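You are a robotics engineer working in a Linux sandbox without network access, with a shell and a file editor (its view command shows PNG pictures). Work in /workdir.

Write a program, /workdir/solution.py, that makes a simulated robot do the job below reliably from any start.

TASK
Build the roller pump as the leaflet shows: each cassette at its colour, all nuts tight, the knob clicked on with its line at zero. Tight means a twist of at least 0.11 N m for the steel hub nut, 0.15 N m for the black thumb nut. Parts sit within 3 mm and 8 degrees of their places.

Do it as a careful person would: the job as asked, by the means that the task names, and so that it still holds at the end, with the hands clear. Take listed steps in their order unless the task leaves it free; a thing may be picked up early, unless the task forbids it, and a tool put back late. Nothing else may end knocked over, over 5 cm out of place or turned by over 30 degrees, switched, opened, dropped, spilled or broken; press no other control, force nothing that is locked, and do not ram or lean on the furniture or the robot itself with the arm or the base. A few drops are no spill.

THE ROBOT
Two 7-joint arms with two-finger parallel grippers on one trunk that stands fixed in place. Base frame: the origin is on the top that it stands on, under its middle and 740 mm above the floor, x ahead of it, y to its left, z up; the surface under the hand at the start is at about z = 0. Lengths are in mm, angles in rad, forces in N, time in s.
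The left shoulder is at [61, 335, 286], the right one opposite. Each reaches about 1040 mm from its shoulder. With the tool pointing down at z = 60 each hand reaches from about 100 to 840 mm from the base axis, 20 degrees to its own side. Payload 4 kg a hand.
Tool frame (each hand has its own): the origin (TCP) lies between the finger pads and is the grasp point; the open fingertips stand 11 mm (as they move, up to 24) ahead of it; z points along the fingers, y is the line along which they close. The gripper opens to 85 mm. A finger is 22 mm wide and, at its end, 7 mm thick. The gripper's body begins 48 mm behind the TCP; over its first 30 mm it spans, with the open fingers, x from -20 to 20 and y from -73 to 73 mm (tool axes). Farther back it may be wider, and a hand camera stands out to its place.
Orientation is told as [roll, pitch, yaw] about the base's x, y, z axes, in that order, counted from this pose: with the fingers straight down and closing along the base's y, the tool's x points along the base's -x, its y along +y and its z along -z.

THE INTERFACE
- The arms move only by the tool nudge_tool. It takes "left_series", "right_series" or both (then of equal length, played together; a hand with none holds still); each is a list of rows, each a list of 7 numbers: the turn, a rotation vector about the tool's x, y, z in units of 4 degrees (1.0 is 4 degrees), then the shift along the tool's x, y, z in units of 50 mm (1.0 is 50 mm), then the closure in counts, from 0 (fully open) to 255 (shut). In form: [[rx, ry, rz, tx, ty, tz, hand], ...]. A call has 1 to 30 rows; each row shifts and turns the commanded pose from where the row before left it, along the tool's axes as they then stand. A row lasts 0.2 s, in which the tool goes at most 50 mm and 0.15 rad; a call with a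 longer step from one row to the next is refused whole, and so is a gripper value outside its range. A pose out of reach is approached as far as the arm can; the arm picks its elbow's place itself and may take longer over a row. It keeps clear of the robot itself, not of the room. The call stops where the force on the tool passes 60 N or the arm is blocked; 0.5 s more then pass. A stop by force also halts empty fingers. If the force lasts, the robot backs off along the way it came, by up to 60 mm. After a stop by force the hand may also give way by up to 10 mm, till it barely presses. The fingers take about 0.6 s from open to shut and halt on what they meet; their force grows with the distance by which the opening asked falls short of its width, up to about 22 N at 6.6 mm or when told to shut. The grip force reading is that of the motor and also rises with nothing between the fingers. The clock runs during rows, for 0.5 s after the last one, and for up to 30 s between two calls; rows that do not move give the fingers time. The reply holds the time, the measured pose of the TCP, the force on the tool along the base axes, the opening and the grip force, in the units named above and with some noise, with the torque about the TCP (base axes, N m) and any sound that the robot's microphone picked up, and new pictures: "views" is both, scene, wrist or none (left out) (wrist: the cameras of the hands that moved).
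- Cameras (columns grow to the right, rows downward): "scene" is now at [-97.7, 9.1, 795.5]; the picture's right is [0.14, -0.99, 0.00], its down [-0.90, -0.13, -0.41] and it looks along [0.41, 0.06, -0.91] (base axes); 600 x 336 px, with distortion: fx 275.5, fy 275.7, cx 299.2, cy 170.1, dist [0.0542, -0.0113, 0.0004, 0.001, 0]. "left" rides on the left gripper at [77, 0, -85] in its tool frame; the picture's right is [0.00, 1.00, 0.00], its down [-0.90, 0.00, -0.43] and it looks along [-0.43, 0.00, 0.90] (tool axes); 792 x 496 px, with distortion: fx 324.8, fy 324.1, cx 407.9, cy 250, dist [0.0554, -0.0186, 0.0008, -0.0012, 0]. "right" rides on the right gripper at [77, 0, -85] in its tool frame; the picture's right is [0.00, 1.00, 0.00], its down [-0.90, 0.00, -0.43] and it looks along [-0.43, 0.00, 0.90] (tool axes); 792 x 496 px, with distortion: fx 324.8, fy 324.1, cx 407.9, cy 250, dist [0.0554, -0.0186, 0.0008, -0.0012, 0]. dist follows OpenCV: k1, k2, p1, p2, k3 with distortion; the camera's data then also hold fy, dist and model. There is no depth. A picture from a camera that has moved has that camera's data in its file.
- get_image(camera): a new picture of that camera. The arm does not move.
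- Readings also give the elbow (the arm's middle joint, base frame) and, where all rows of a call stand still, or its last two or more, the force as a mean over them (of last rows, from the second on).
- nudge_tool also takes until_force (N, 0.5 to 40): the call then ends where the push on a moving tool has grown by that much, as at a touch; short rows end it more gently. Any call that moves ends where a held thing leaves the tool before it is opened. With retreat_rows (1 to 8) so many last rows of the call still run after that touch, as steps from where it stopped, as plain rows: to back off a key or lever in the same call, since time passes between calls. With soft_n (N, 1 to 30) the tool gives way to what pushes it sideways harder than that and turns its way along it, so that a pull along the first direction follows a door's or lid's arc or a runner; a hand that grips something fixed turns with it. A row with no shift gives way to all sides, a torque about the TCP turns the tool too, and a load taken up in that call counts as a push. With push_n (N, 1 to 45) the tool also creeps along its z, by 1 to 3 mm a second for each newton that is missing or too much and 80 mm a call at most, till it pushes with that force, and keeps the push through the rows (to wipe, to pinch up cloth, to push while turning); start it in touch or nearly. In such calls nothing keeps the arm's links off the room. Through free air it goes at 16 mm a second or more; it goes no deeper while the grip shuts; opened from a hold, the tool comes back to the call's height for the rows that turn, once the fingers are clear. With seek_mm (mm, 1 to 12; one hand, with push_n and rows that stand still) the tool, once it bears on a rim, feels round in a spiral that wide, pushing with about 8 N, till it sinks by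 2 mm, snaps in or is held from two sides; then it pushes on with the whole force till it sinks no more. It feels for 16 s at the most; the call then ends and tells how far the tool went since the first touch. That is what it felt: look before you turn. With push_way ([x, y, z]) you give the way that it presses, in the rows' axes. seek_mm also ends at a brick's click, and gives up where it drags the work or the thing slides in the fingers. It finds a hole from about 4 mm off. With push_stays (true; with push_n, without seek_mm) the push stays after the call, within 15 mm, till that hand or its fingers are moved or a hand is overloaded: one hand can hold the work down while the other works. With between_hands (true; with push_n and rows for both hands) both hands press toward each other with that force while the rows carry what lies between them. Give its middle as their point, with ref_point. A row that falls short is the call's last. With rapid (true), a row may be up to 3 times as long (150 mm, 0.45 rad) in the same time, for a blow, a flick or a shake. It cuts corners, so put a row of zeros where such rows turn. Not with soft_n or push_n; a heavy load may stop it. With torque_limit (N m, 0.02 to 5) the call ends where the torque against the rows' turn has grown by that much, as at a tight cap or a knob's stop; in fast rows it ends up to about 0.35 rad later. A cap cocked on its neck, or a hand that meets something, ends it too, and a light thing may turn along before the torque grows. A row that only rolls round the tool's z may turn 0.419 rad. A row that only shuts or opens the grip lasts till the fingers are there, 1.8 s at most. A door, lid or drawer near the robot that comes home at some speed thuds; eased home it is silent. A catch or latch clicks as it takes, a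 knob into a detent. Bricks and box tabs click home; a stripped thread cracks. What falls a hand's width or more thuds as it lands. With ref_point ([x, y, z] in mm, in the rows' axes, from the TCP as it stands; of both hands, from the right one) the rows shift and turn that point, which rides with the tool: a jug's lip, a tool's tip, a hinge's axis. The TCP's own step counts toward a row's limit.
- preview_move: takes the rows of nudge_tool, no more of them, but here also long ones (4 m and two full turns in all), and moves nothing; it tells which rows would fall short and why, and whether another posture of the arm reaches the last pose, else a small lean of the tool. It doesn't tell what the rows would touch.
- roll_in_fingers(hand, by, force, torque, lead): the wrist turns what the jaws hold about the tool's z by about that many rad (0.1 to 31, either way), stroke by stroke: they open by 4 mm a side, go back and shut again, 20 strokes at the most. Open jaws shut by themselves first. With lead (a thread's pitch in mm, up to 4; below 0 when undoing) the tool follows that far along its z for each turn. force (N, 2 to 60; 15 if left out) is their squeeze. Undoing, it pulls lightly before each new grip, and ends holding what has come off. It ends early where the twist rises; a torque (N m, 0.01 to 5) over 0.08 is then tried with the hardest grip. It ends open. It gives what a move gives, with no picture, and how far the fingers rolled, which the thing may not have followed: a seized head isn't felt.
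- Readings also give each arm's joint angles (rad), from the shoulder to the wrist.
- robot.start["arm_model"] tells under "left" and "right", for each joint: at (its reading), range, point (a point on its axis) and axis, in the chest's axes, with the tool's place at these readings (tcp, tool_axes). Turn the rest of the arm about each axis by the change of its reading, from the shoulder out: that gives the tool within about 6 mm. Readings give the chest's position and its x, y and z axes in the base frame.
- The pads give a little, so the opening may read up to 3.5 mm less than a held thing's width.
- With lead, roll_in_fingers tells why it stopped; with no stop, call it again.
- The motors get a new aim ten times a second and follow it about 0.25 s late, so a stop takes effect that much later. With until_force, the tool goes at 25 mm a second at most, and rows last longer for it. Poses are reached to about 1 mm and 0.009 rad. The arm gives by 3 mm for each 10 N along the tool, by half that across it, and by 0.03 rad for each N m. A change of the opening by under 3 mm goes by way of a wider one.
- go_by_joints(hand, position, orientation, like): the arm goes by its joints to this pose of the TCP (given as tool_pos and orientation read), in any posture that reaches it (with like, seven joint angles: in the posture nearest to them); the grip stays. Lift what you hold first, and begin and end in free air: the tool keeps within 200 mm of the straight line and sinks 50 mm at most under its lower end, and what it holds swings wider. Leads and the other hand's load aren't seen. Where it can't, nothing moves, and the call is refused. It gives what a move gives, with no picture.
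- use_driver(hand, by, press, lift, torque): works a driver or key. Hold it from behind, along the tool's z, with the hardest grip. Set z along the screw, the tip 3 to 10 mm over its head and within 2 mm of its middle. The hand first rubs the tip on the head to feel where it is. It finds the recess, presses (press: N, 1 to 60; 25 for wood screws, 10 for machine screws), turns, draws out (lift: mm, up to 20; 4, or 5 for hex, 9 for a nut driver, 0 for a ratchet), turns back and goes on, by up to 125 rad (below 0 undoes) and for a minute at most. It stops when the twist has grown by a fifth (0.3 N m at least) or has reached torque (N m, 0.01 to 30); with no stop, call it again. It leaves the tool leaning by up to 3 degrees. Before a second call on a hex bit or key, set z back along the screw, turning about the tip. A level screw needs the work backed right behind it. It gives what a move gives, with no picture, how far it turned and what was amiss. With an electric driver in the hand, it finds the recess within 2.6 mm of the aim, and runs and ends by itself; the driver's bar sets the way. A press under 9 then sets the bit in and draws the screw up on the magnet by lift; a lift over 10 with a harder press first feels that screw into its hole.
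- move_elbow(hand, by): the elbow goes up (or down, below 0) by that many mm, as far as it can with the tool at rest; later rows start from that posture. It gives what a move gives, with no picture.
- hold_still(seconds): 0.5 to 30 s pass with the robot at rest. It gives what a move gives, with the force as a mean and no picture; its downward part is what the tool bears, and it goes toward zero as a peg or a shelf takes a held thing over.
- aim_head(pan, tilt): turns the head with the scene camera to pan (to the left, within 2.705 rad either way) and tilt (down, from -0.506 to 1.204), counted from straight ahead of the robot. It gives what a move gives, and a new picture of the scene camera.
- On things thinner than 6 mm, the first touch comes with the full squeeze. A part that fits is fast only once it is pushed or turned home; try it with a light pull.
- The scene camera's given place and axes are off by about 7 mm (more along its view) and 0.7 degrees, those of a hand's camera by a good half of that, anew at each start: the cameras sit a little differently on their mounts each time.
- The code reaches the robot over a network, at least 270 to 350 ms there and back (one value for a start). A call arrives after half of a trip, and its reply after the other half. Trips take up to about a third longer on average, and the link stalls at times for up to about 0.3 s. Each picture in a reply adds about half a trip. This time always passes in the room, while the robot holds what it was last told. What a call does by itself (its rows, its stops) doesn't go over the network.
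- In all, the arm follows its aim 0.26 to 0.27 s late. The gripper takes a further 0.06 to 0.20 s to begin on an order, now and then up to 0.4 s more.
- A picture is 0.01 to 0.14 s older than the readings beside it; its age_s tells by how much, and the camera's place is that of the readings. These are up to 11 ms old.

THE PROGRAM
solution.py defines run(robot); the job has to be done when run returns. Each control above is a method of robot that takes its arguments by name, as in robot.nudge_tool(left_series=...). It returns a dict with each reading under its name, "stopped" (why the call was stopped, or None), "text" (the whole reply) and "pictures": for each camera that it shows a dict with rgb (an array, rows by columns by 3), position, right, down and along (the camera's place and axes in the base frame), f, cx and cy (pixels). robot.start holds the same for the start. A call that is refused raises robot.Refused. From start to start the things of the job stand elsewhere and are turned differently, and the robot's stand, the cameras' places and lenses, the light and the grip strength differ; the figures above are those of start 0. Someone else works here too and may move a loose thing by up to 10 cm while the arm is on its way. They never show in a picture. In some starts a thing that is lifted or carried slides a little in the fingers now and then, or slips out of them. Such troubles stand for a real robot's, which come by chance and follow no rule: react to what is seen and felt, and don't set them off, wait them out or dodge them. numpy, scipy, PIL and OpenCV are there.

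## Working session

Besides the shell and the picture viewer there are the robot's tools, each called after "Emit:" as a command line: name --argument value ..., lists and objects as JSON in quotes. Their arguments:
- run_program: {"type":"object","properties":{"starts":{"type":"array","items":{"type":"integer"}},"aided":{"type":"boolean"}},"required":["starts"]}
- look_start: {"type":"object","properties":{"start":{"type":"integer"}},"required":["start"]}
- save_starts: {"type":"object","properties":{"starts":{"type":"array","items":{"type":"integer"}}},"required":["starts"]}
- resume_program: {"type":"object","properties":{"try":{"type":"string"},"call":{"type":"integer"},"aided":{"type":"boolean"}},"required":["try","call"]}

Start 0 reads:
t: 0.0
left_tool_pos: [431.3, 455.1, 359.2]
left_orientation: [0.0, 0.0, 0.0]
left_force: [0.2, 0.6, 0.1]
left_wrist_torque: [0.0, 0.01, 0.0]
left_width: 85.1
left_grasp_force: 0.0
left_joint angles: [0.279, 0.216, 0.778, 1.499, -0.152, 1.489, -2.642]
left_elbow: [152.4, 307.9, 695.8]
right_tool_pos: [374.9, 30.8, 368.7]
right_orientation: [0.0, 0.0, 0.0]
right_force: [0.5, 1.3, -0.6]
right_wrist_torque: [-0.01, 0.01, -0.01]
right_width: 85.3
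right_grasp_force: 0.0
right_joint angles: [0.894, 0.4, 0.073, 1.154, -0.028, 1.588, 2.314]
right_elbow: [164.9, -204.5, 673.5]
chest position: [0.1, -0.1, 285.9]
chest axes: [[1.0, 0.0, 0.0], [0.0, 1.0, 0.0], [0.0, 0.0, 1.0]]
head pan, tilt: [0.145, 1.148]
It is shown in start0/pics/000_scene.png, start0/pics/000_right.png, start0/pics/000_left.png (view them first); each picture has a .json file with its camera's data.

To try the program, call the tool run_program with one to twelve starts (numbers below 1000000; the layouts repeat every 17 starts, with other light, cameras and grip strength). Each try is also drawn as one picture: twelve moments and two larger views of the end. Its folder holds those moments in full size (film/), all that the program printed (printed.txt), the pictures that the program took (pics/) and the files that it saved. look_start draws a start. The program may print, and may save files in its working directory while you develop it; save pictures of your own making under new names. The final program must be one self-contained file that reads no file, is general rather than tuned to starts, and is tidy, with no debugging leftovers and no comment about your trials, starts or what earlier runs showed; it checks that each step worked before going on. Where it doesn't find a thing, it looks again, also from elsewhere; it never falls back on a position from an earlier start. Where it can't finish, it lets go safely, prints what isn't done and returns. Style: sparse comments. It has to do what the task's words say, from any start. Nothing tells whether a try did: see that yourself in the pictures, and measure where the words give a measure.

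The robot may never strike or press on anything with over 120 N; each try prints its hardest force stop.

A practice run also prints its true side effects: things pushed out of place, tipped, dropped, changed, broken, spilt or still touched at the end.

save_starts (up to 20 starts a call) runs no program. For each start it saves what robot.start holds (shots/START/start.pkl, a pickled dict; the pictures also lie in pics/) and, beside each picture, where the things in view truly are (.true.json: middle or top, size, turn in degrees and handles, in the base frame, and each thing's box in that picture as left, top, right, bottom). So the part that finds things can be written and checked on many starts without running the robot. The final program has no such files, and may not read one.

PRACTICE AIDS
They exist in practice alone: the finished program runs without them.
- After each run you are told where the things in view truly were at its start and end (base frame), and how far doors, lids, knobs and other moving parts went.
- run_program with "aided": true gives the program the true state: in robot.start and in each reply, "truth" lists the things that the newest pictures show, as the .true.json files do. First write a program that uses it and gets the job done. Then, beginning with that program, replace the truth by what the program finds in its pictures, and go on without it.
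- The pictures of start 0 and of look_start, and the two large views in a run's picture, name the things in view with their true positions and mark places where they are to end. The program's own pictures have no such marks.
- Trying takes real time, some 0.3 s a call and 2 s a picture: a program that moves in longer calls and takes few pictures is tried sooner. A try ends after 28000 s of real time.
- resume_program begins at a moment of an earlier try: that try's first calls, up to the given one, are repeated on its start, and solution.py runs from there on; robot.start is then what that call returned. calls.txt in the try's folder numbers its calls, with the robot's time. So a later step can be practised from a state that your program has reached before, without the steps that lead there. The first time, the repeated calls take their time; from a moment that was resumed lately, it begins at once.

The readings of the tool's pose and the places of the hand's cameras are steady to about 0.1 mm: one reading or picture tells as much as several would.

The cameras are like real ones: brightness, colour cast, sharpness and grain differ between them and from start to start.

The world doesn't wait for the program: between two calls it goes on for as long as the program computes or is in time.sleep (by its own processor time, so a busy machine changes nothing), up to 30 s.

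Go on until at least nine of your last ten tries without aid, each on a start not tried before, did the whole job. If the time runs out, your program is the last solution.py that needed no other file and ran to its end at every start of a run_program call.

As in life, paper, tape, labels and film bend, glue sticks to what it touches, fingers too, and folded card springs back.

```bash
cd /workdir; ls -laR . | head -60; nproc; free -g; python3 -c "import sys, numpy, scipy, cv2, PIL; print(sys.version, numpy.__version__, scipy.__version__, cv2.__version__)"
```

```text
.:
total 16
drwxr-xr-x  4 agent agent 4096 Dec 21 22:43 .
drwxr-xr-x 22 root  root  4096 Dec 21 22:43 ..
drwxr-xr-x  2 agent agent 4096 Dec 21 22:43 pics
drwxr-xr-x  3 agent agent 4096 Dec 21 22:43 start0

./pics:
total 8
drwxr-xr-x 2 agent agent 4096 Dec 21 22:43 .
drwxr-xr-x 4 agent agent 4096 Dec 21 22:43 ..

./start0:
total 12
drwxr-xr-x 3 agent agent 4096 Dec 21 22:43 .
drwxr-xr-x 4 agent agent 4096 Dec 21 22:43 ..
drwxr-xr-x 2 agent agent 4096 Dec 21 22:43 pics

./start0/pics:
total 1160
drwxr-xr-x 2 agent agent   4096 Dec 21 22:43 .
drwxr-xr-x 3 agent agent   4096 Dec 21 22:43 ..
-rw-r--r-- 1 agent agent    272 Jan  1  1970 000_left.json
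-rw-r--r-- 1 agent agent 436946 Jan  1  1970 000_left.png
-rw-r--r-- 1 agent agent    269 Jan  1  1970 000_right.json
-rw-r--r-- 1 agent agent 463589 Jan  1  1970 000_right.png
-rw-r--r-- 1 agent agent    270 Jan  1  1970 000_scene.json
-rw-r--r-- 1 agent agent 258119 Jan  1  1970 000_scene.png
2
               total        used        free      shared  buff/cache   available
Mem:               3           0           3           0           0           3
Swap:              0           0           0
3.13.15 (main, Aug  5 2026, 12:25:43) [GCC 15.3.0] 2.3.5 1.16.1 4.12.0
```

View /workdir/start0/pics/000_scene.png

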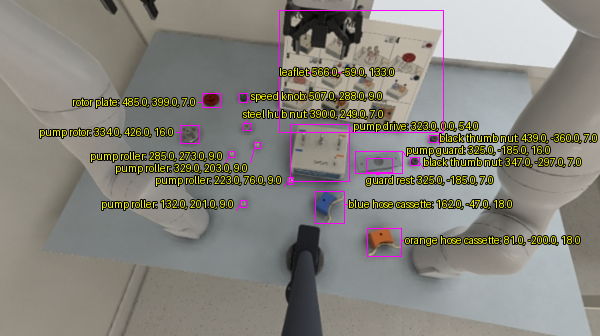

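View /workdir/start0/pics/000_right.png

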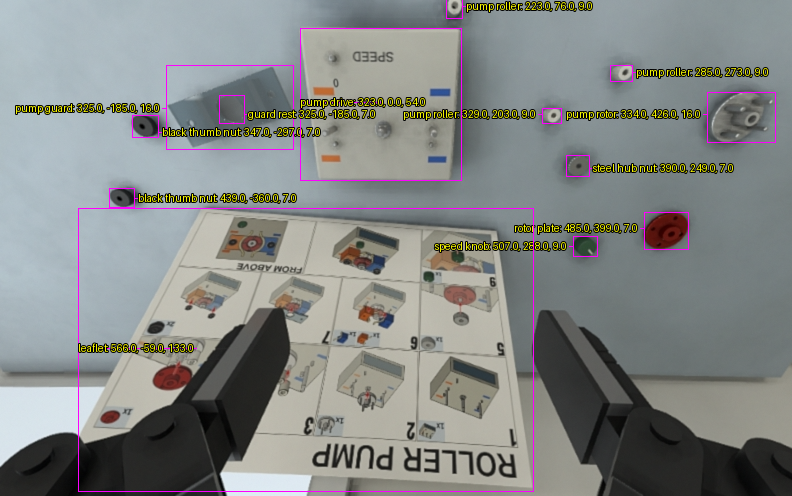

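View /workdir/start0/pics/000_left.png

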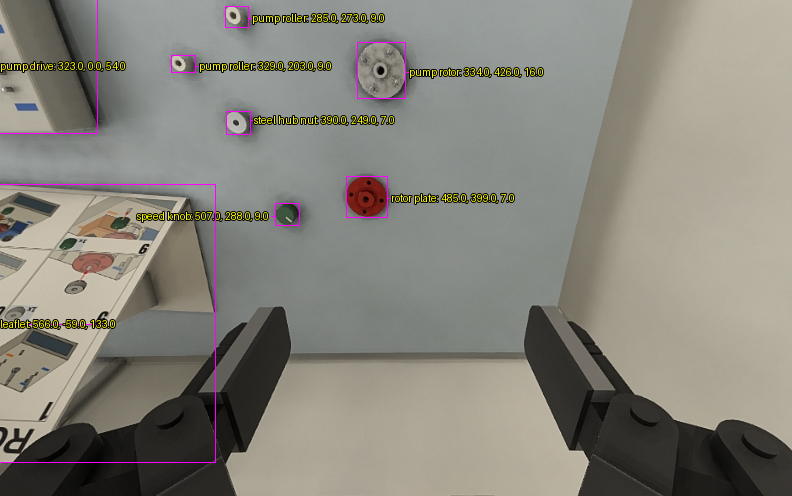

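Emit:
save_starts --starts '[0,1,2,3,4,5,6,7,8,9,10,11,12,13,14,15,16]'

```text
shots/0: start.pkl, pics/000_scene.true.json, pics/000_right.true.json, pics/000_left.true.json
shots/1: start.pkl, pics/000_scene.true.json, pics/000_right.true.json, pics/000_left.true.json
shots/2: start.pkl, pics/000_scene.true.json, pics/000_right.true.json, pics/000_left.true.json
shots/3: start.pkl, pics/000_scene.true.json, pics/000_right.true.json, pics/000_left.true.json
shots/4: start.pkl, pics/000_scene.true.json, pics/000_right.true.json, pics/000_left.true.json
shots/5: start.pkl, pics/000_scene.true.json, pics/000_right.true.json, pics/000_left.true.json
shots/6: start.pkl, pics/000_scene.true.json, pics/000_right.true.json, pics/000_left.true.json
shots/7: start.pkl, pics/000_scene.true.json, pics/000_right.true.json, pics/000_left.true.json
shots/8: start.pkl, pics/000_scene.true.json, pics/000_right.true.json, pics/000_left.true.json
shots/9: start.pkl, pics/000_scene.true.json, pics/000_right.true.json, pics/000_left.true.json
shots/10: start.pkl, pics/000_scene.true.json, pics/000_right.true.json, pics/000_left.true.json
shots/11: start.pkl, pics/000_scene.true.json, pics/000_right.true.json, pics/000_left.true.json
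shots/12: start.pkl, pics/000_scene.true.json, pics/000_right.true.json, pics/000_left.true.json
shots/13: start.pkl, pics/000_scene.true.json, pics/000_right.true.json, pics/000_left.true.json
shots/14: start.pkl, pics/000_scene.true.json, pics/000_right.true.json, pics/000_left.true.json
shots/15: start.pkl, pics/000_scene.true.json, pics/000_right.true.json, pics/000_left.true.json
shots/16: start.pkl, pics/000_scene.true.json, pics/000_right.true.json, pics/000_left.true.json
```

```bash
cd /workdir; cat start0/pics/*.json; ls -R shots | head -40; ls pics | head
```

```text
{"position": [353.8, 456.6, 444.7], "right": [-0.0004, 1.0, 0.0028], "down": [0.9021, -0.0009, 0.4315], "along": [0.4315, 0.0027, -0.9021], "f": 324.8, "cx": 407.9, "cy": 250.0, "fy": 324.1, "dist": [0.0554, -0.0186, 0.0008, -0.0012, 0], "model": "radial", "age_s": 0.014}{"position": [297.7, 31.0, 452.9], "right": [-0.0005, 1.0, 0.0026], "down": [0.9023, -0.0008, 0.431], "along": [0.431, 0.0026, -0.9023], "f": 324.8, "cx": 407.9, "cy": 250.0, "fy": 324.1, "dist": [0.0554, -0.0186, 0.0008, -0.0012, 0], "model": "radial", "age_s": 0.034}{"position": [-97.7, 9.1, 795.5], "right": [0.1446, -0.9895, 0.0], "down": [-0.9026, -0.1319, -0.4097], "along": [0.4054, 0.0593, -0.9122], "f": 275.5, "cx": 299.2, "cy": 170.1, "fy": 275.7, "dist": [0.0542, -0.0113, 0.0004, 0.001, 0], "model": "radial", "age_s": 0.035}shots:
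0
1
10
11
12
13
14
15
16
2
3
4
5
6
7
8
9

shots/0:
pics
start.pkl

shots/0/pics:
000_left.json
000_left.png
000_left.true.json
000_right.json
000_right.png
000_right.true.json
000_scene.json
000_scene.png
000_scene.true.json

shots/1:
pics
start.pkl

shots/1/pics:
000_left.json
```

```bash
cd /workdir; cat shots/0/pics/000_scene.true.json; echo; python3 -c "
import pickle
s=pickle.load(open('shots/0/start.pkl','rb'))
for k,v in s.items():
    if k=='pictures':
        for c,p in v.items(): print(c,{a:(b if a!='rgb' else b.shape) for a,b in p.items()})
    else: print(k,repr(v))
"
```

```text
{"time_s": 0.0, "things": [{"name": "pump rotor", "centre": [334.0, 426.0, 16.0], "size": [56.0, 56.0, 32.0], "yaw": -30.0, "tilt": 0, "foot_top_z": [0.0, 32.0], "box": [180, 125, 199, 143]}, {"name": "pump roller", "centre": [223.0, 76.0, 9.0], "size": [15.0, 14.0, 18.0], "yaw": -108.0, "tilt": 0, "foot_top_z": [0.0, 18.0], "box": [288, 177, 293, 184]}, {"name": "pump roller", "centre": [132.0, 201.0, 9.0], "size": [15.0, 14.0, 18.0], "yaw": -133.0, "tilt": 0, "foot_top_z": [0.0, 18.0], "box": [240, 200, 246, 207]}, {"name": "pump roller", "centre": [329.0, 203.0, 9.0], "size": [15.0, 14.0, 18.0], "yaw": 66.0, "tilt": 0, "foot_top_z": [0.0, 18.0], "box": [254, 142, 260, 148]}, {"name": "pump roller", "centre": [285.0, 273.0, 9.0], "size": [15.0, 14.0, 18.0], "yaw": -23.0, "tilt": 0, "foot_top_z": [0.0, 18.0], "box": [229, 151, 234, 157]}, {"name": "rotor plate", "centre": [485.0, 399.0, 7.0], "size": [56.0, 56.0, 14.0], "yaw": 79.0, "tilt": 0, "foot_top_z": [0.0, 14.0], "box": [202, 93, 220, 107]}, {"name": "blue hose cassette", "centre": [162.0, -47.0, 18.0], "size": [58.0, 92.0, 36.0], "yaw": 67.0, "tilt": 0, "foot_top_z": [0.0, 36.0], "box": [315, 191, 344, 223]}, {"name": "orange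 hose cassette", "centre": [81.0, -200.0, 18.0], "size": [58.0, 92.0, 36.0], "yaw": 23.0, "tilt": 0, "foot_top_z": [0.0, 36.0], "box": [367, 228, 401, 256]}, {"name": "pump guard", "centre": [325.0, -185.0, 16.0], "size": [136.0, 50.0, 6.0], "yaw": -72.0, "tilt": 0, "foot_top_z": [13.0, 19.0], "box": [355, 151, 402, 173]}, {"name": "steel hub nut", "centre": [390.0, 249.0, 7.0], "size": [25.0, 25.0, 14.0], "yaw": 104.0, "tilt": 0, "foot_top_z": [0.0, 14.0], "box": [243, 123, 251, 130]}, {"name": "black thumb nut", "centre": [347.0, -297.0, 7.0], "size": [25.0, 25.0, 14.0], "yaw": -173.0, "tilt": 0, "foot_top_z": [0.0, 14.0], "box": [410, 157, 419, 165]}, {"name": "black thumb nut", "centre": [439.0, -360.0, 7.0], "size": [25.0, 25.0, 14.0], "yaw": -42.0, "tilt": 0, "foot_top_z": [0.0, 14.0], "box": [429, 135, 438, 142]}, {"name": "speed knob", "centre": [507.0, 288.0, 9.0], "size": [26.0, 26.0, 18.0], "yaw": -46.0, "tilt": 0, "foot_top_z": [0.0, 18.0], "box": [239, 93, 247, 102]}, {"name": "pump drive", "centre": [323.0, 0.0, 54.0], "size": [160.0, 150.0, 109.0], "yaw": -90.0, "tilt": 0, "foot_top_z": [0.0, 109.0], "box": [290, 124, 349, 181]}, {"name": "leaflet", "centre": [566.0, -59.0, 133.0], "size": [420.0, 193.0, 265.0], "yaw": -94.0, "tilt": 0, "foot_top_z": [0.0, 265.0], "box": [279, 10, 443, 132]}, {"name": "guard rest", "centre": [325.0, -185.0, 7.0], "size": [84.0, 44.0, 13.0], "yaw": -72.0, "tilt": 0, "foot_top_z": [0.0, 13.0], "box": [366, 158, 392, 172]}]}
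stopped None
text 't: 0.0\nleft_tool_pos: [431.3, 455.1, 359.2]\nleft_orientation: [0.0, 0.0, 0.0]\nleft_force: [0.2, 0.6, 0.1]\nleft_wrist_torque: [0.0, 0.01, 0.0]\nleft_width: 85.1\nleft_grasp_force: 0.0\nleft_joint angles: [0.279, 0.216, 0.778, 1.499, -0.152, 1.489, -2.642]\nleft_elbow: [152.4, 307.9, 695.8]\nright_tool_pos: [374.9, 30.8, 368.7]\nright_orientation: [0.0, 0.0, 0.0]\nright_force: [0.5, 1.3, -0.6]\nright_wrist_torque: [-0.01, 0.01, -0.01]\nright_width: 85.3\nright_grasp_force: 0.0\nright_joint angles: [0.894, 0.4, 0.073, 1.154, -0.028, 1.588, 2.314]\nright_elbow: [164.9, -204.5, 673.5]\nchest position: [0.1, -0.1, 285.9]\nchest axes: [[1.0, 0.0, 0.0], [0.0, 1.0, 0.0], [0.0, 0.0, 1.0]]\nhead pan, tilt: [0.145, 1.148]'
t 0.0
left_tool_pos [431.3, 455.1, 359.2]
left_orientation [0.0, 0.0, 0.0]
left_force [0.2, 0.6, 0.1]
left_wrist_torque [0.0, 0.01, 0.0]
left_width 85.1
left_grasp_force 0.0
left_joint angles [0.279, 0.216, 0.778, 1.499, -0.152, 1.489, -2.642]
left_elbow [152.4, 307.9, 695.8]
right_tool_pos [374.9, 30.8, 368.7]
right_orientation [0.0, 0.0, 0.0]
right_force [0.5, 1.3, -0.6]
right_wrist_torque [-0.01, 0.01, -0.01]
right_width 85.3
right_grasp_force 0.0
right_joint angles [0.894, 0.4, 0.073, 1.154, -0.028, 1.588, 2.314]
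right_elbow [164.9, -204.5, 673.5]
chest position [0.1, -0.1, 285.9]
chest axes [[1.0, 0.0, 0.0], [0.0, 1.0, 0.0], [0.0, 0.0, 1.0]]
head pan, tilt [0.145, 1.148]
scene {'position': array([-97.7,   9.1, 795.5]), 'right': array([ 0.1446, -0.9895,  0.    ]), 'down': array([-0.9026, -0.1319, -0.4097]), 'along': array([ 0.4054,  0.0593, -0.9122]), 'f': 275.5, 'cx': 299.2, 'cy': 170.1, 'fy': 275.7, 'dist': array([ 0.0542, -0.0113,  0.0004,  0.001 ,  0.    ]), 'model': 'radial', 'age_s': 0.035, 'rgb': (336, 600, 3)}
right {'position': array([297.7,  31. , 452.9]), 'right': array([-5.0e-04,  1.0e+00,  2.6e-03]), 'down': array([ 9.023e-01, -8.000e-04,  4.310e-01]), 'along': array([ 0.431 ,  0.0026, -0.9023]), 'f': 324.8, 'cx': 407.9, 'cy': 250.0, 'fy': 324.1, 'dist': array([ 0.0554, -0.0186,  0.0008, -0.0012,  0.    ]), 'model': 'radial', 'age_s': 0.034, 'rgb': (496, 792, 3)}
left {'position': array([353.8, 456.6, 444.7]), 'right': array([-4.0e-04,  1.0e+00,  2.8e-03]), 'down': array([ 9.021e-01, -9.000e-04,  4.315e-01]), 'along': array([ 0.4315,  0.0027, -0.9021]), 'f': 324.8, 'cx': 407.9, 'cy': 250.0, 'fy': 324.1, 'dist': array([ 0.0554, -0.0186,  0.0008, -0.0012,  0.    ]), 'model': 'radial', 'age_s': 0.014, 'rgb': (496, 792, 3)}
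arm_model {'left': {'at': [0.2789, 0.21642, 0.77789, 1.49889, -0.15184, 1.48807, -2.64173], 'range': [[-3.05433, 3.05433], [-2.19911, 2.19911], [-3.05433, 3.05433], [0.03491, 2.53073], [-3.05433, 3.05433], [-2.04204, 2.04204], [-3.05433, 3.05433]], 'point': [[60.0, 330.0, -128.3], [61.5, 335.2, 0.0], [106.7, 328.9, 205.5], [153.1, 310.8, 410.0], [338.3, 404.8, 391.9], [431.1, 455.3, 383.1], [431.2, 455.1, 215.7]], 'axis': [[0.0, 0.0, -1.0], [0.2753, 0.9614, 0.0], [0.2065, -0.0591, 0.9767], [-0.4628, 0.8735, 0.1507], [0.8747, 0.4777, -0.0825], [-0.4793, 0.8776, -0.0001], [0.0002, 0.0, -1.0]], 'slides': [False, False, False, False, False, False, False], 'tcp': [431.2, 455.1, 73.6], 'tool_axes': [[-1.0, 0.0, -0.0002], [0.0, 1.0, 0.0], [0.0002, 0.0, -1.0]]}, 'right': {'at': [0.89413, 0.40038, 0.07295, 1.15401, -0.02845, 1.58808, 2.31413], 'range': [[-3.05433, 3.05433], [-2.19911, 2.19911], [-3.05433, 3.05433], [0.03491, 2.53073], [-3.05433, 3.05433], [-2.04204, 2.04204], [-3.05433, 3.05433]], 'point': [[60.0, -330.0, -128.3], [64.2, -333.4, 0.0], [120.5, -273.4, 193.8], [167.2, -205.2, 387.3], [303.5, -47.4, 390.7], [375.1, 30.7, 392.6], [374.9, 30.8, 225.1]], 'axis': [[0.0, 0.0, 1.0], [-0.7797, 0.6261, 0.0], [-0.2441, -0.3039, -0.9209], [-0.7356, 0.6768, -0.0284], [-0.6766, -0.7361, -0.0173], [-0.7362, 0.6767, 0.0001], [0.0001, 0.0, 1.0]], 'slides': [False, False, False, False, False, False, False], 'tcp': [374.9, 30.8, 83.1], 'tool_axes': [[-1.0, 0.0, 0.0001], [0.0, 1.0, 0.0], [-0.0001, 0.0, -1.0]]}}
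```

```bash
cd /workdir; python3 -c "
import cv2, numpy as np
ims=[cv2.imread(f'shots/{i}/pics/000_scene.png') for i in range(17)]
ims.append(np.zeros_like(ims[0]))
for k in range(2):
    rows=[np.hstack(ims[k*9+r*3:k*9+r*3+3]) for r in range(3)]
    cv2.imwrite(f'/tmp/scenes{k}.png',np.vstack(rows))
im=cv2.imread('shots/0/pics/000_right.png')
cv2.imwrite('/tmp/leaf.png',cv2.resize(im[200:496,70:540][::-1,::-1],None,fx=3,fy=3,interpolation=cv2.INTER_CUBIC))
"
```

```text
(no output)
```

View /tmp/scenes0.png

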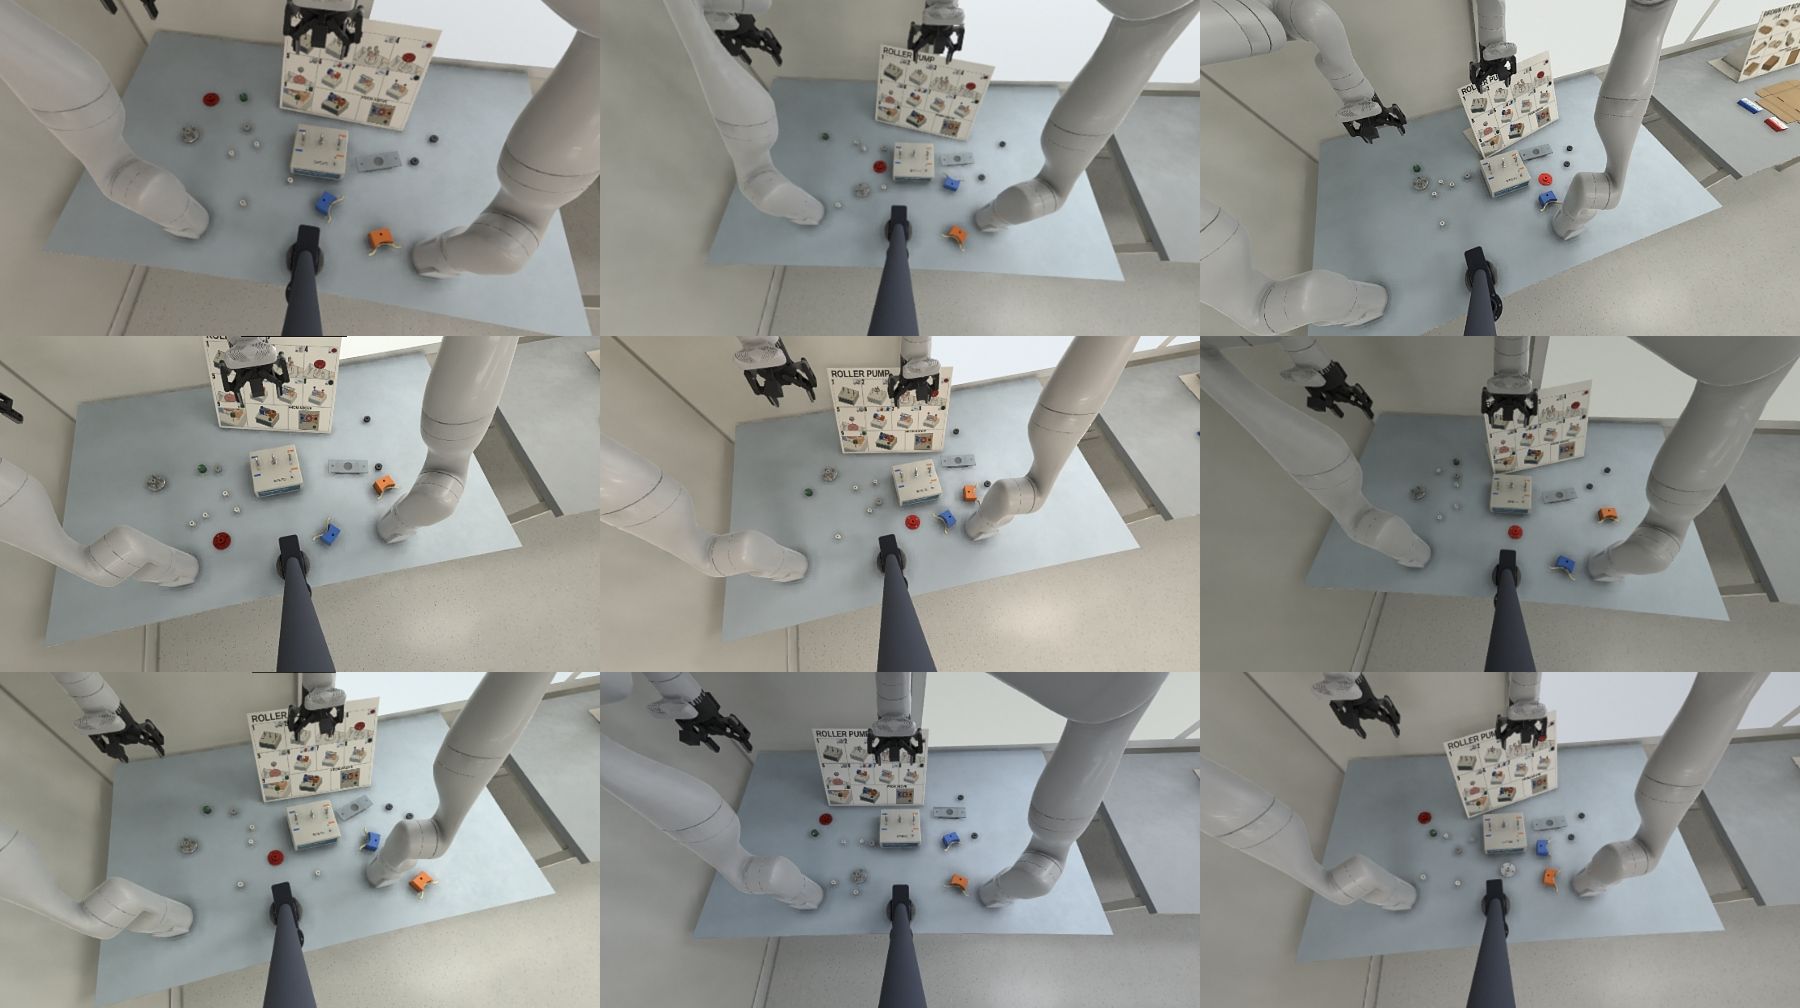

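View /tmp/scenes1.png

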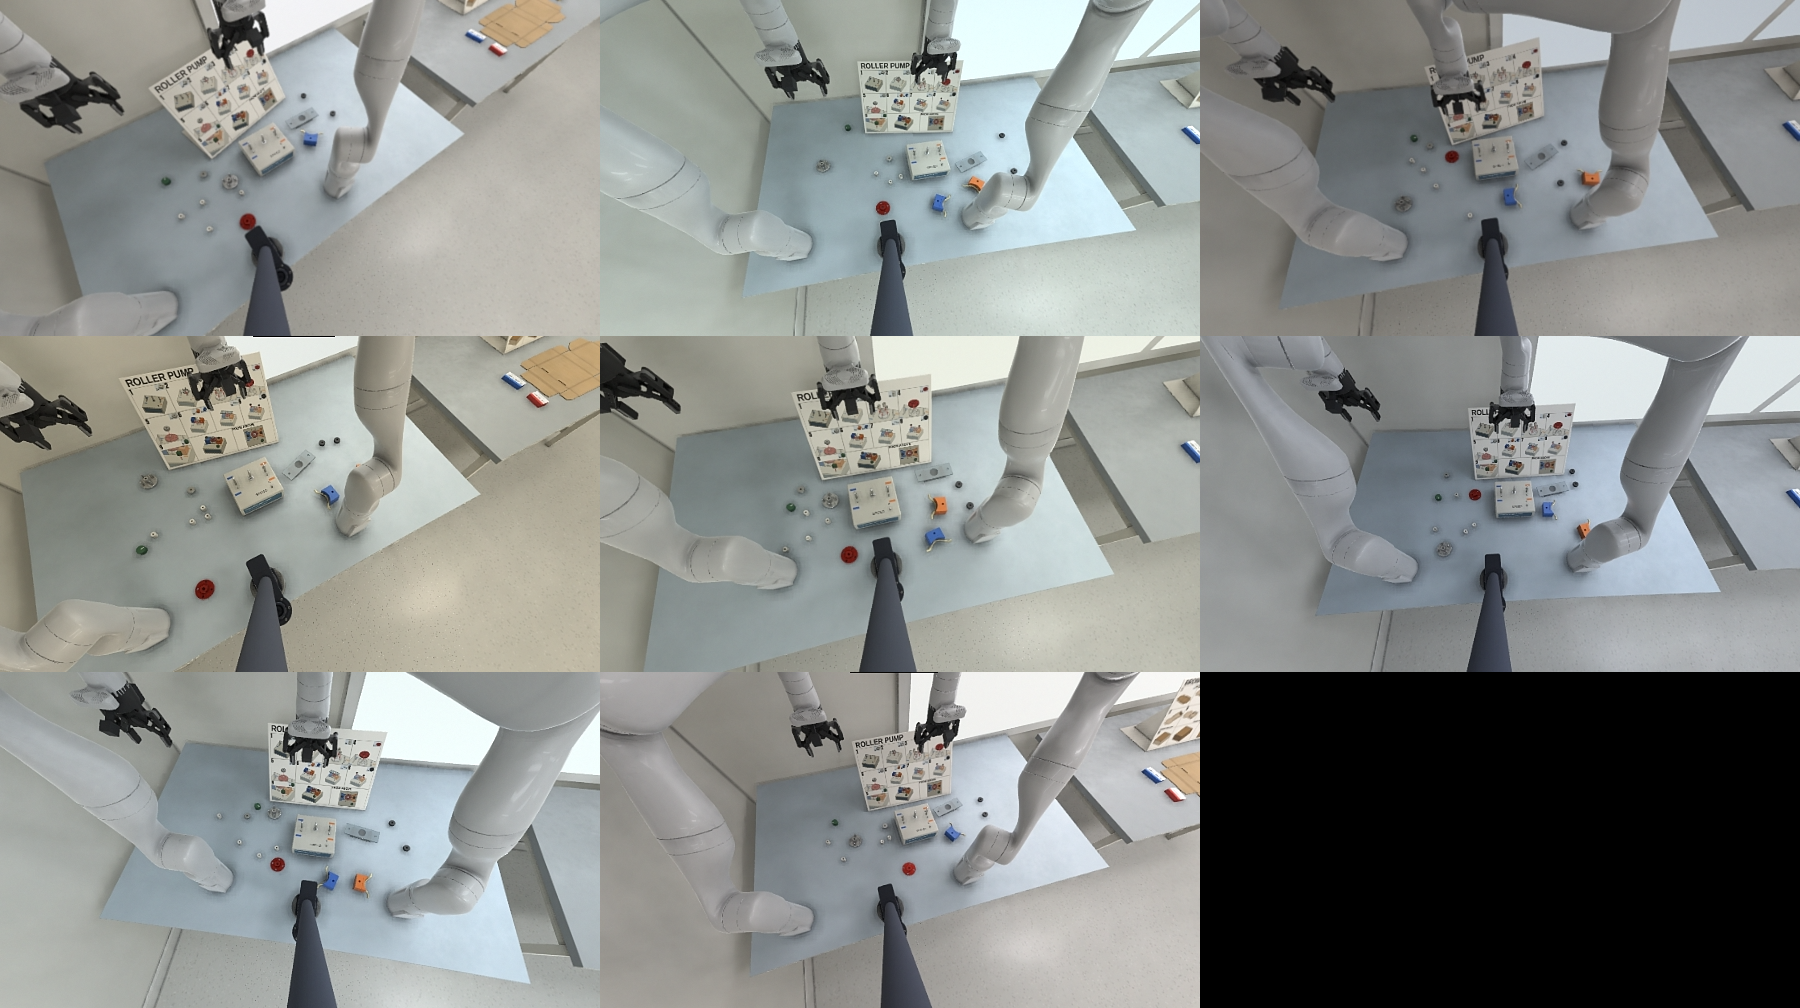

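View /tmp/leaf.png

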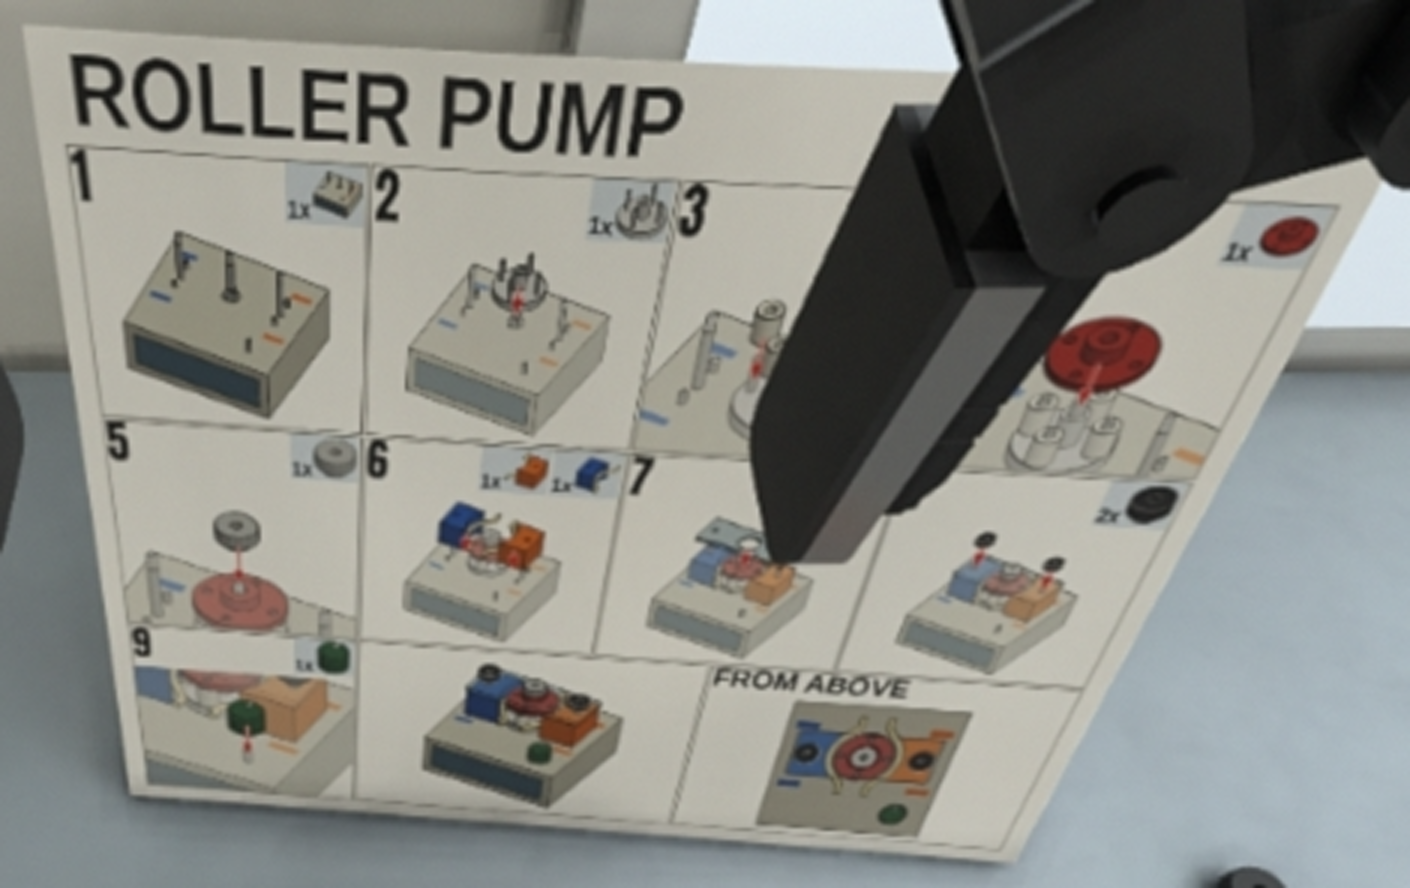

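```bash
cd /workdir; cat > tab.py <<'E'
import json, pickle, collections, numpy as np
allp=collections.defaultdict(list)
for i in range(17):
    T={}
    for c in ('scene','left','right'):
        for t in json.load(open(f'shots/{i}/pics/000_{c}.true.json'))['things']:
            T[(t['name'],tuple(t['centre']))]=t
    s=pickle.load(open(f'shots/{i}/start.pkl','rb'))
    print(i,'L',s['left_tool_pos'],s['left_orientation'],'R',s['right_tool_pos'],s['right_orientation'],'chest',s['chest position'], s['head pan, tilt'], 'f',s['pictures']['left']['f'],s['pictures']['right']['f'],s['pictures']['left']['rgb'].shape, len(T))
    for (n,c),t in T.items(): allp[n].append((i,c,t['yaw'],tuple(t['size'])))
for n,v in allp.items():
    print(n, set(x[3] for x in v))
    print('   ',' '.join(f"{i}:({c[0]:.0f},{c[1]:.0f},{c[2]:.0f},{y:.0f})" for i,c,y,_ in v))
E
python3 tab.py
```

```text
0 L [431.3, 455.1, 359.2] [0.0, 0.0, 0.0] R [374.9, 30.8, 368.7] [0.0, 0.0, 0.0] chest [0.1, -0.1, 285.9] [0.145, 1.148] f 324.8 324.8 (496, 792, 3) 16
1 L [455.0, 431.4, 327.6] [0.0, 0.0, 0.0] R [452.7, -80.6, 360.0] [0.0, 0.0, 0.0] chest [0.0, -0.1, 285.9] [0.033, 1.175] f 324.8 324.8 (496, 792, 3) 14
2 L [437.5, 141.0, 273.6] [0.0, 0.0, 0.0] R [495.6, -223.5, 306.3] [0.0, -0.002, 0.0] chest [0.1, 0.0, 285.8] [-0.365, 1.03] f 324.8 324.8 (496, 792, 3) 15
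3 L [431.8, 616.3, 293.7] [0.0, 0.0, 0.0] R [376.2, 3.6, 314.1] [0.0, 0.0, 0.0] chest [0.0, 0.0, 285.8] [-0.206, 1.201] f 324.8 324.8 (496, 792, 3) 16
4 L [427.4, 169.2, 341.2] [0.0, 0.0, 0.0] R [431.7, -158.6, 268.7] [0.0, 0.0, 0.0] chest [0.0, -0.0, 285.8] [-0.197, 1.201] f 324.8 324.8 (496, 792, 3) 15
5 L [403.3, 490.0, 323.5] [0.0, 0.0, 0.0] R [375.6, 20.3, 351.0] [0.0, 0.0, 0.0] chest [-0.0, 0.1, 286.0] [0.07, 1.117] f 324.8 324.8 (496, 792, 3) 16
6 L [459.5, 290.2, 272.3] [0.0, -0.002, 0.0] R [423.5, -178.7, 285.0] [0.0, 0.0, 0.0] chest [0.1, -0.1, 285.9] [-0.222, 1.161] f 324.8 324.8 (496, 792, 3) 16
7 L [422.8, 482.9, 343.0] [0.0, 0.0, 0.0] R [376.4, 11.3, 340.5] [0.002, 0.0, 0.0] chest [0.2, -0.1, 285.7] [-0.021, 1.14] f 324.8 324.8 (496, 792, 3) 15
8 L [457.2, 293.6, 353.2] [0.0, 0.0, 0.0] R [447.1, -107.4, 298.5] [0.0, 0.0, 0.0] chest [0.1, 0.1, 285.8] [-0.07, 1.162] f 324.8 324.8 (496, 792, 3) 14
9 L [437.0, 143.4, 345.8] [0.0, 0.0, 0.0] R [398.1, -230.1, 367.9] [0.0, -0.002, 0.002] chest [-0.1, 0.2, 286.0] [-0.627, 1.129] f 324.8 324.8 (496, 792, 3) 15
10 L [423.7, 179.0, 355.0] [0.0, 0.0, 0.0] R [497.7, -218.1, 297.2] [0.0, 0.0, 0.0] chest [-0.0, 0.1, 285.8] [-0.147, 1.103] f 324.8 324.8 (496, 792, 3) 15
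11 L [442.5, 444.5, 294.1] [0.002, -0.002, 0.0] R [374.4, 37.2, 264.8] [0.0, 0.0, 0.0] chest [0.1, 0.1, 285.7] [-0.141, 1.133] f 324.8 324.8 (496, 792, 3) 16
12 L [519.0, 272.6, 278.0] [0.0, 0.0, 0.0] R [444.0, -120.0, 297.4] [0.0, 0.0, 0.0] chest [-0.0, 0.0, 285.7] [-0.501, 1.157] f 324.8 324.8 (496, 792, 3) 15
13 L [431.9, 454.6, 338.4] [0.0, 0.0, 0.0] R [376.3, 0.5, 298.2] [0.0, 0.0, 0.0] chest [0.2, 0.1, 285.6] [-0.213, 1.201] f 324.8 324.8 (496, 792, 3) 16
14 L [513.3, 415.6, 302.4] [0.0, 0.0, 0.0] R [452.5, -81.3, 295.1] [0.0, 0.0, 0.0] chest [-0.0, -0.1, 285.9] [-0.061, 1.11] f 324.8 324.8 (496, 792, 3) 13
15 L [370.3, 505.9, 331.1] [0.0, 0.001, 0.0] R [373.5, 45.6, 316.6] [0.0, 0.0, 0.0] chest [-0.2, 0.1, 285.7] [0.122, 1.162] f 324.8 324.8 (496, 792, 3) 15
16 L [537.1, 82.5, 308.4] [0.0, 0.0, 0.0] R [459.3, -290.9, 301.5] [0.0, 0.0, 0.0] chest [0.2, 0.1, 285.9] [-0.267, 1.134] f 324.8 324.8 (496, 792, 3) 12
pump rotor {(56.0, 56.0, 32.0)}
    0:(334,426,16,-30) 1:(153,150,16,-70) 2:(409,125,16,89) 3:(369,409,16,10) 4:(392,178,16,116) 5:(316,393,16,-3) 6:(300,285,16,-77) 7:(132,158,16,-25) 8:(130,-54,16,62) 9:(298,-20,16,-31) 10:(376,248,16,108) 11:(198,301,16,92) 12:(526,220,16,-154) 13:(274,153,16,178) 14:(126,189,16,23) 15:(371,182,16,101) 16:(324,78,16,-101)
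pump roller {(15.0, 14.0, 18.0)}
    0:(223,76,9,-108) 0:(132,201,9,-133) 0:(329,203,9,66) 0:(285,273,9,-23) 1:(339,161,9,99) 1:(367,197,9,-90) 2:(356,9,9,78) 2:(340,82,9,-146) 2:(216,79,9,-40) 2:(384,47,9,-45) 3:(281,181,9,-63) 3:(197,294,9,-71) 3:(217,251,9,-94) 3:(216,149,9,-58) 4:(307,83,9,121) 4:(129,172,9,-19) 4:(318,4,9,40) 5:(262,220,9,-4) 5:(207,276,9,-29) 5:(364,237,9,16) 5:(428,324,9,-175) 6:(103,-128,9,139) 6:(121,128,9,72) 6:(319,60,9,-11) 6:(264,73,9,-42) 7:(106,249,9,-46) 7:(273,230,9,14) 7:(274,155,9,99) 8:(124,262,9,15) 8:(286,183,9,-120) 9:(233,-32,9,-10) 9:(183,117,9,-163) 9:(281,96,9,139) 9:(278,175,9,62) 10:(252,-31,9,38) 10:(272,-78,9,99) 10:(301,24,9,179) 11:(117,66,9,-86) 11:(321,228,9,176) 11:(247,182,9,-123) 11:(370,273,9,-154) 12:(336,87,9,-130) 12:(320,256,9,-1) 12:(299,84,9,-117) 12:(306,135,9,-123) 13:(150,239,9,-166) 13:(244,238,9,-41) 13:(198,169,9,-127) 13:(129,313,9,30) 14:(366,150,9,-30) 15:(209,143,9,34) 15:(214,295,9,137) 15:(323,410,9,-27) 16:(297,-71,9,17)
rotor plate {(56.0, 56.0, 14.0)}
    0:(485,399,7,79) 1:(259,88,7,123) 2:(254,-351,7,-171) 3:(125,209,7,121) 4:(128,-104,7,115) 5:(170,-25,7,-132) 6:(191,0,7,-137) 7:(386,319,7,21) 8:(382,277,7,119) 9:(133,3,7,83) 10:(150,14,7,-164) 11:(369,118,7,-3) 12:(85,173,7,60) 13:(68,115,7,58) 14:(370,69,7,-31) 15:(145,129,7,81) 16:(137,-115,7,-119)
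blue hose cassette {(58.0, 92.0, 36.0)}
    0:(162,-47,18,67) 1:(199,-208,18,160) 2:(159,-313,18,1) 3:(80,-125,18,-137) 4:(105,-220,18,-70) 5:(49,-200,18,-23) 6:(174,-332,18,-120) 7:(267,-207,18,22) 8:(205,-203,18,83) 9:(275,-377,18,136) 10:(127,-217,18,63) 11:(161,-93,18,89) 12:(171,-311,18,-84) 13:(53,-178,18,12) 14:(271,-251,18,86) 15:(107,-70,18,-109) 16:(240,-354,18,116)
orange hose cassette {(58.0, 92.0, 36.0)}
    0:(81,-200,18,23) 1:(-10,-206,18,-35) 3:(196,-351,18,16) 4:(188,-351,18,78) 5:(254,-378,18,6) 6:(-7,-449,18,27) 7:(92,-210,18,-24) 8:(85,-213,18,72) 10:(179,-370,18,-42) 11:(198,-397,18,169) 13:(167,-215,18,-98) 14:(170,-387,18,99) 15:(111,-196,18,82)
pump guard {(136.0, 50.0, 6.0)}
    0:(325,-185,16,-72) 1:(301,-234,16,-83) 2:(382,-367,16,-94) 3:(299,-250,16,-103) 4:(341,-343,16,-99) 5:(337,-199,16,-76) 6:(315,-323,16,-71) 7:(405,-212,16,-93) 8:(312,-240,16,-85) 9:(374,-403,16,-93) 10:(293,-393,16,-72) 11:(309,-236,16,-62) 12:(336,-284,16,-70) 13:(301,-240,16,-88) 14:(375,-281,16,-80) 15:(321,-191,16,-101) 16:(376,-380,16,-77)
steel hub nut {(25.0, 25.0, 14.0)}
    0:(390,249,7,104) 1:(345,73,7,-25) 2:(376,-59,7,43) 3:(384,198,7,-107) 4:(232,4,7,-96) 5:(411,244,7,134) 6:(402,117,7,15) 7:(265,115,7,119) 8:(221,135,7,154) 9:(380,46,7,-106) 10:(366,-41,7,76) 11:(428,202,7,-173) 12:(422,100,7,1) 13:(339,250,7,-112) 14:(478,202,7,129) 15:(339,293,7,-76) 16:(361,-67,7,-123)
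black thumb nut {(25.0, 25.0, 14.0)}
    0:(347,-297,7,-173) 0:(439,-360,7,-42) 1:(226,-330,7,168) 1:(384,-436,7,-100) 2:(285,-464,7,-19) 2:(353,-515,7,-114) 3:(280,-356,7,165) 3:(483,-374,7,-156) 4:(219,-426,7,-65) 4:(488,-382,7,-120) 5:(392,-329,7,177) 5:(479,-412,7,144) 6:(239,-511,7,41) 6:(293,-453,7,0) 7:(296,-304,7,94) 7:(486,-271,7,121) 8:(247,-319,7,-20) 8:(340,-380,7,175) 9:(321,-529,7,-145) 9:(474,-485,7,153) 10:(224,-561,7,-77) 10:(410,-581,7,5) 11:(191,-284,7,117) 11:(361,-345,7,-83) 12:(385,-414,7,-98) 12:(368,-473,7,-156) 13:(146,-332,7,-111) 13:(235,-318,7,172) 14:(398,-394,7,-145) 14:(470,-394,7,6) 15:(279,-366,7,-136) 15:(386,-315,7,-173) 16:(294,-535,7,81) 16:(377,-550,7,137)
speed knob {(26.0, 26.0, 18.0)}
    0:(507,288,9,-46) 1:(393,336,9,-11) 2:(483,127,9,-88) 3:(395,253,9,-18) 4:(328,264,9,11) 5:(486,257,9,-126) 6:(430,212,9,178) 7:(317,353,9,94) 8:(306,237,9,178) 9:(433,168,9,-108) 10:(568,133,9,69) 11:(475,267,9,160) 12:(289,303,9,-174) 13:(277,290,9,-151) 14:(360,231,9,119) 15:(393,261,9,153) 16:(443,151,9,33)
pump drive {(160.0, 150.0, 109.0)}
    0:(323,0,54,-90) 1:(273,-50,54,-90) 2:(323,-200,54,-90) 3:(323,0,54,-90) 4:(273,-150,54,-90) 5:(323,0,54,-90) 6:(273,-150,54,-90) 7:(323,0,54,-90) 8:(273,-50,54,-90) 9:(323,-200,54,-90) 10:(323,-200,54,-90) 11:(323,-50,54,-90) 12:(323,-100,54,-90) 13:(223,0,54,-90) 14:(323,-100,54,-90) 15:(273,0,54,-90) 16:(323,-200,54,-90)
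leaflet {(420.0, 193.0, 265.0)}
    0:(566,-59,133,-94) 1:(535,-101,133,-103) 2:(573,-330,133,-76) 3:(599,-48,133,-105) 4:(536,-110,133,-101) 5:(579,-91,133,-72) 6:(505,-212,133,-92) 7:(547,103,133,-91) 8:(520,-77,133,-73) 9:(564,-190,133,-77) 10:(593,-167,133,-98) 11:(560,-71,133,-78) 12:(602,-78,133,-100) 13:(454,-39,133,-92) 14:(550,-141,133,-89) 15:(531,5,133,-89) 16:(556,-222,133,-92)
guard rest {(84.0, 44.0, 13.0)}
    0:(325,-185,7,-72) 1:(301,-234,7,-83) 2:(382,-367,7,-94) 3:(299,-250,7,-103) 4:(341,-343,7,-99) 5:(337,-199,7,-76) 6:(315,-323,7,-71) 7:(405,-212,7,-93) 8:(312,-240,7,-85) 9:(374,-403,7,-93) 10:(293,-393,7,-72) 11:(309,-236,7,-62) 12:(336,-284,7,-70) 13:(301,-240,7,-88) 14:(375,-281,7,-80) 15:(321,-191,7,-101) 16:(376,-380,7,-77)
```

Emit:
look_start --start 3

```text
t: 0.0
left_tool_pos: [431.8, 616.3, 293.7]
left_orientation: [0.0, 0.0, 0.0]
left_force: [0.3, -0.8, 0.7]
left_wrist_torque: [0.03, 0.0, -0.02]
left_width: 85.3
left_grasp_force: 0.0
left_joint angles: [-0.557, 0.396, 0.155, 1.405, -0.061, 1.346, -2.428]
left_elbow: [196.4, 419.6, 672.1]
right_tool_pos: [376.2, 3.6, 314.1]
right_orientation: [0.0, 0.0, 0.0]
right_force: [0.7, 0.8, 0.7]
right_wrist_torque: [0.01, -0.03, 0.01]
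right_width: 85.2
right_grasp_force: 0.0
right_joint angles: [0.819, 0.365, 0.014, 1.382, -0.005, 1.395, 2.337]
right_elbow: [167.2, -223.0, 679.5]
chest position: [0.0, 0.0, 285.8]
chest axes: [[1.0, 0.0, 0.0], [0.0, 1.0, 0.0], [0.0, 0.0, 1.0]]
head pan, tilt: [-0.206, 1.201]
pictures: runs/002_start3/pics/000_scene.png, runs/002_start3/pics/000_right.png, runs/002_start3/pics/000_left.png
```

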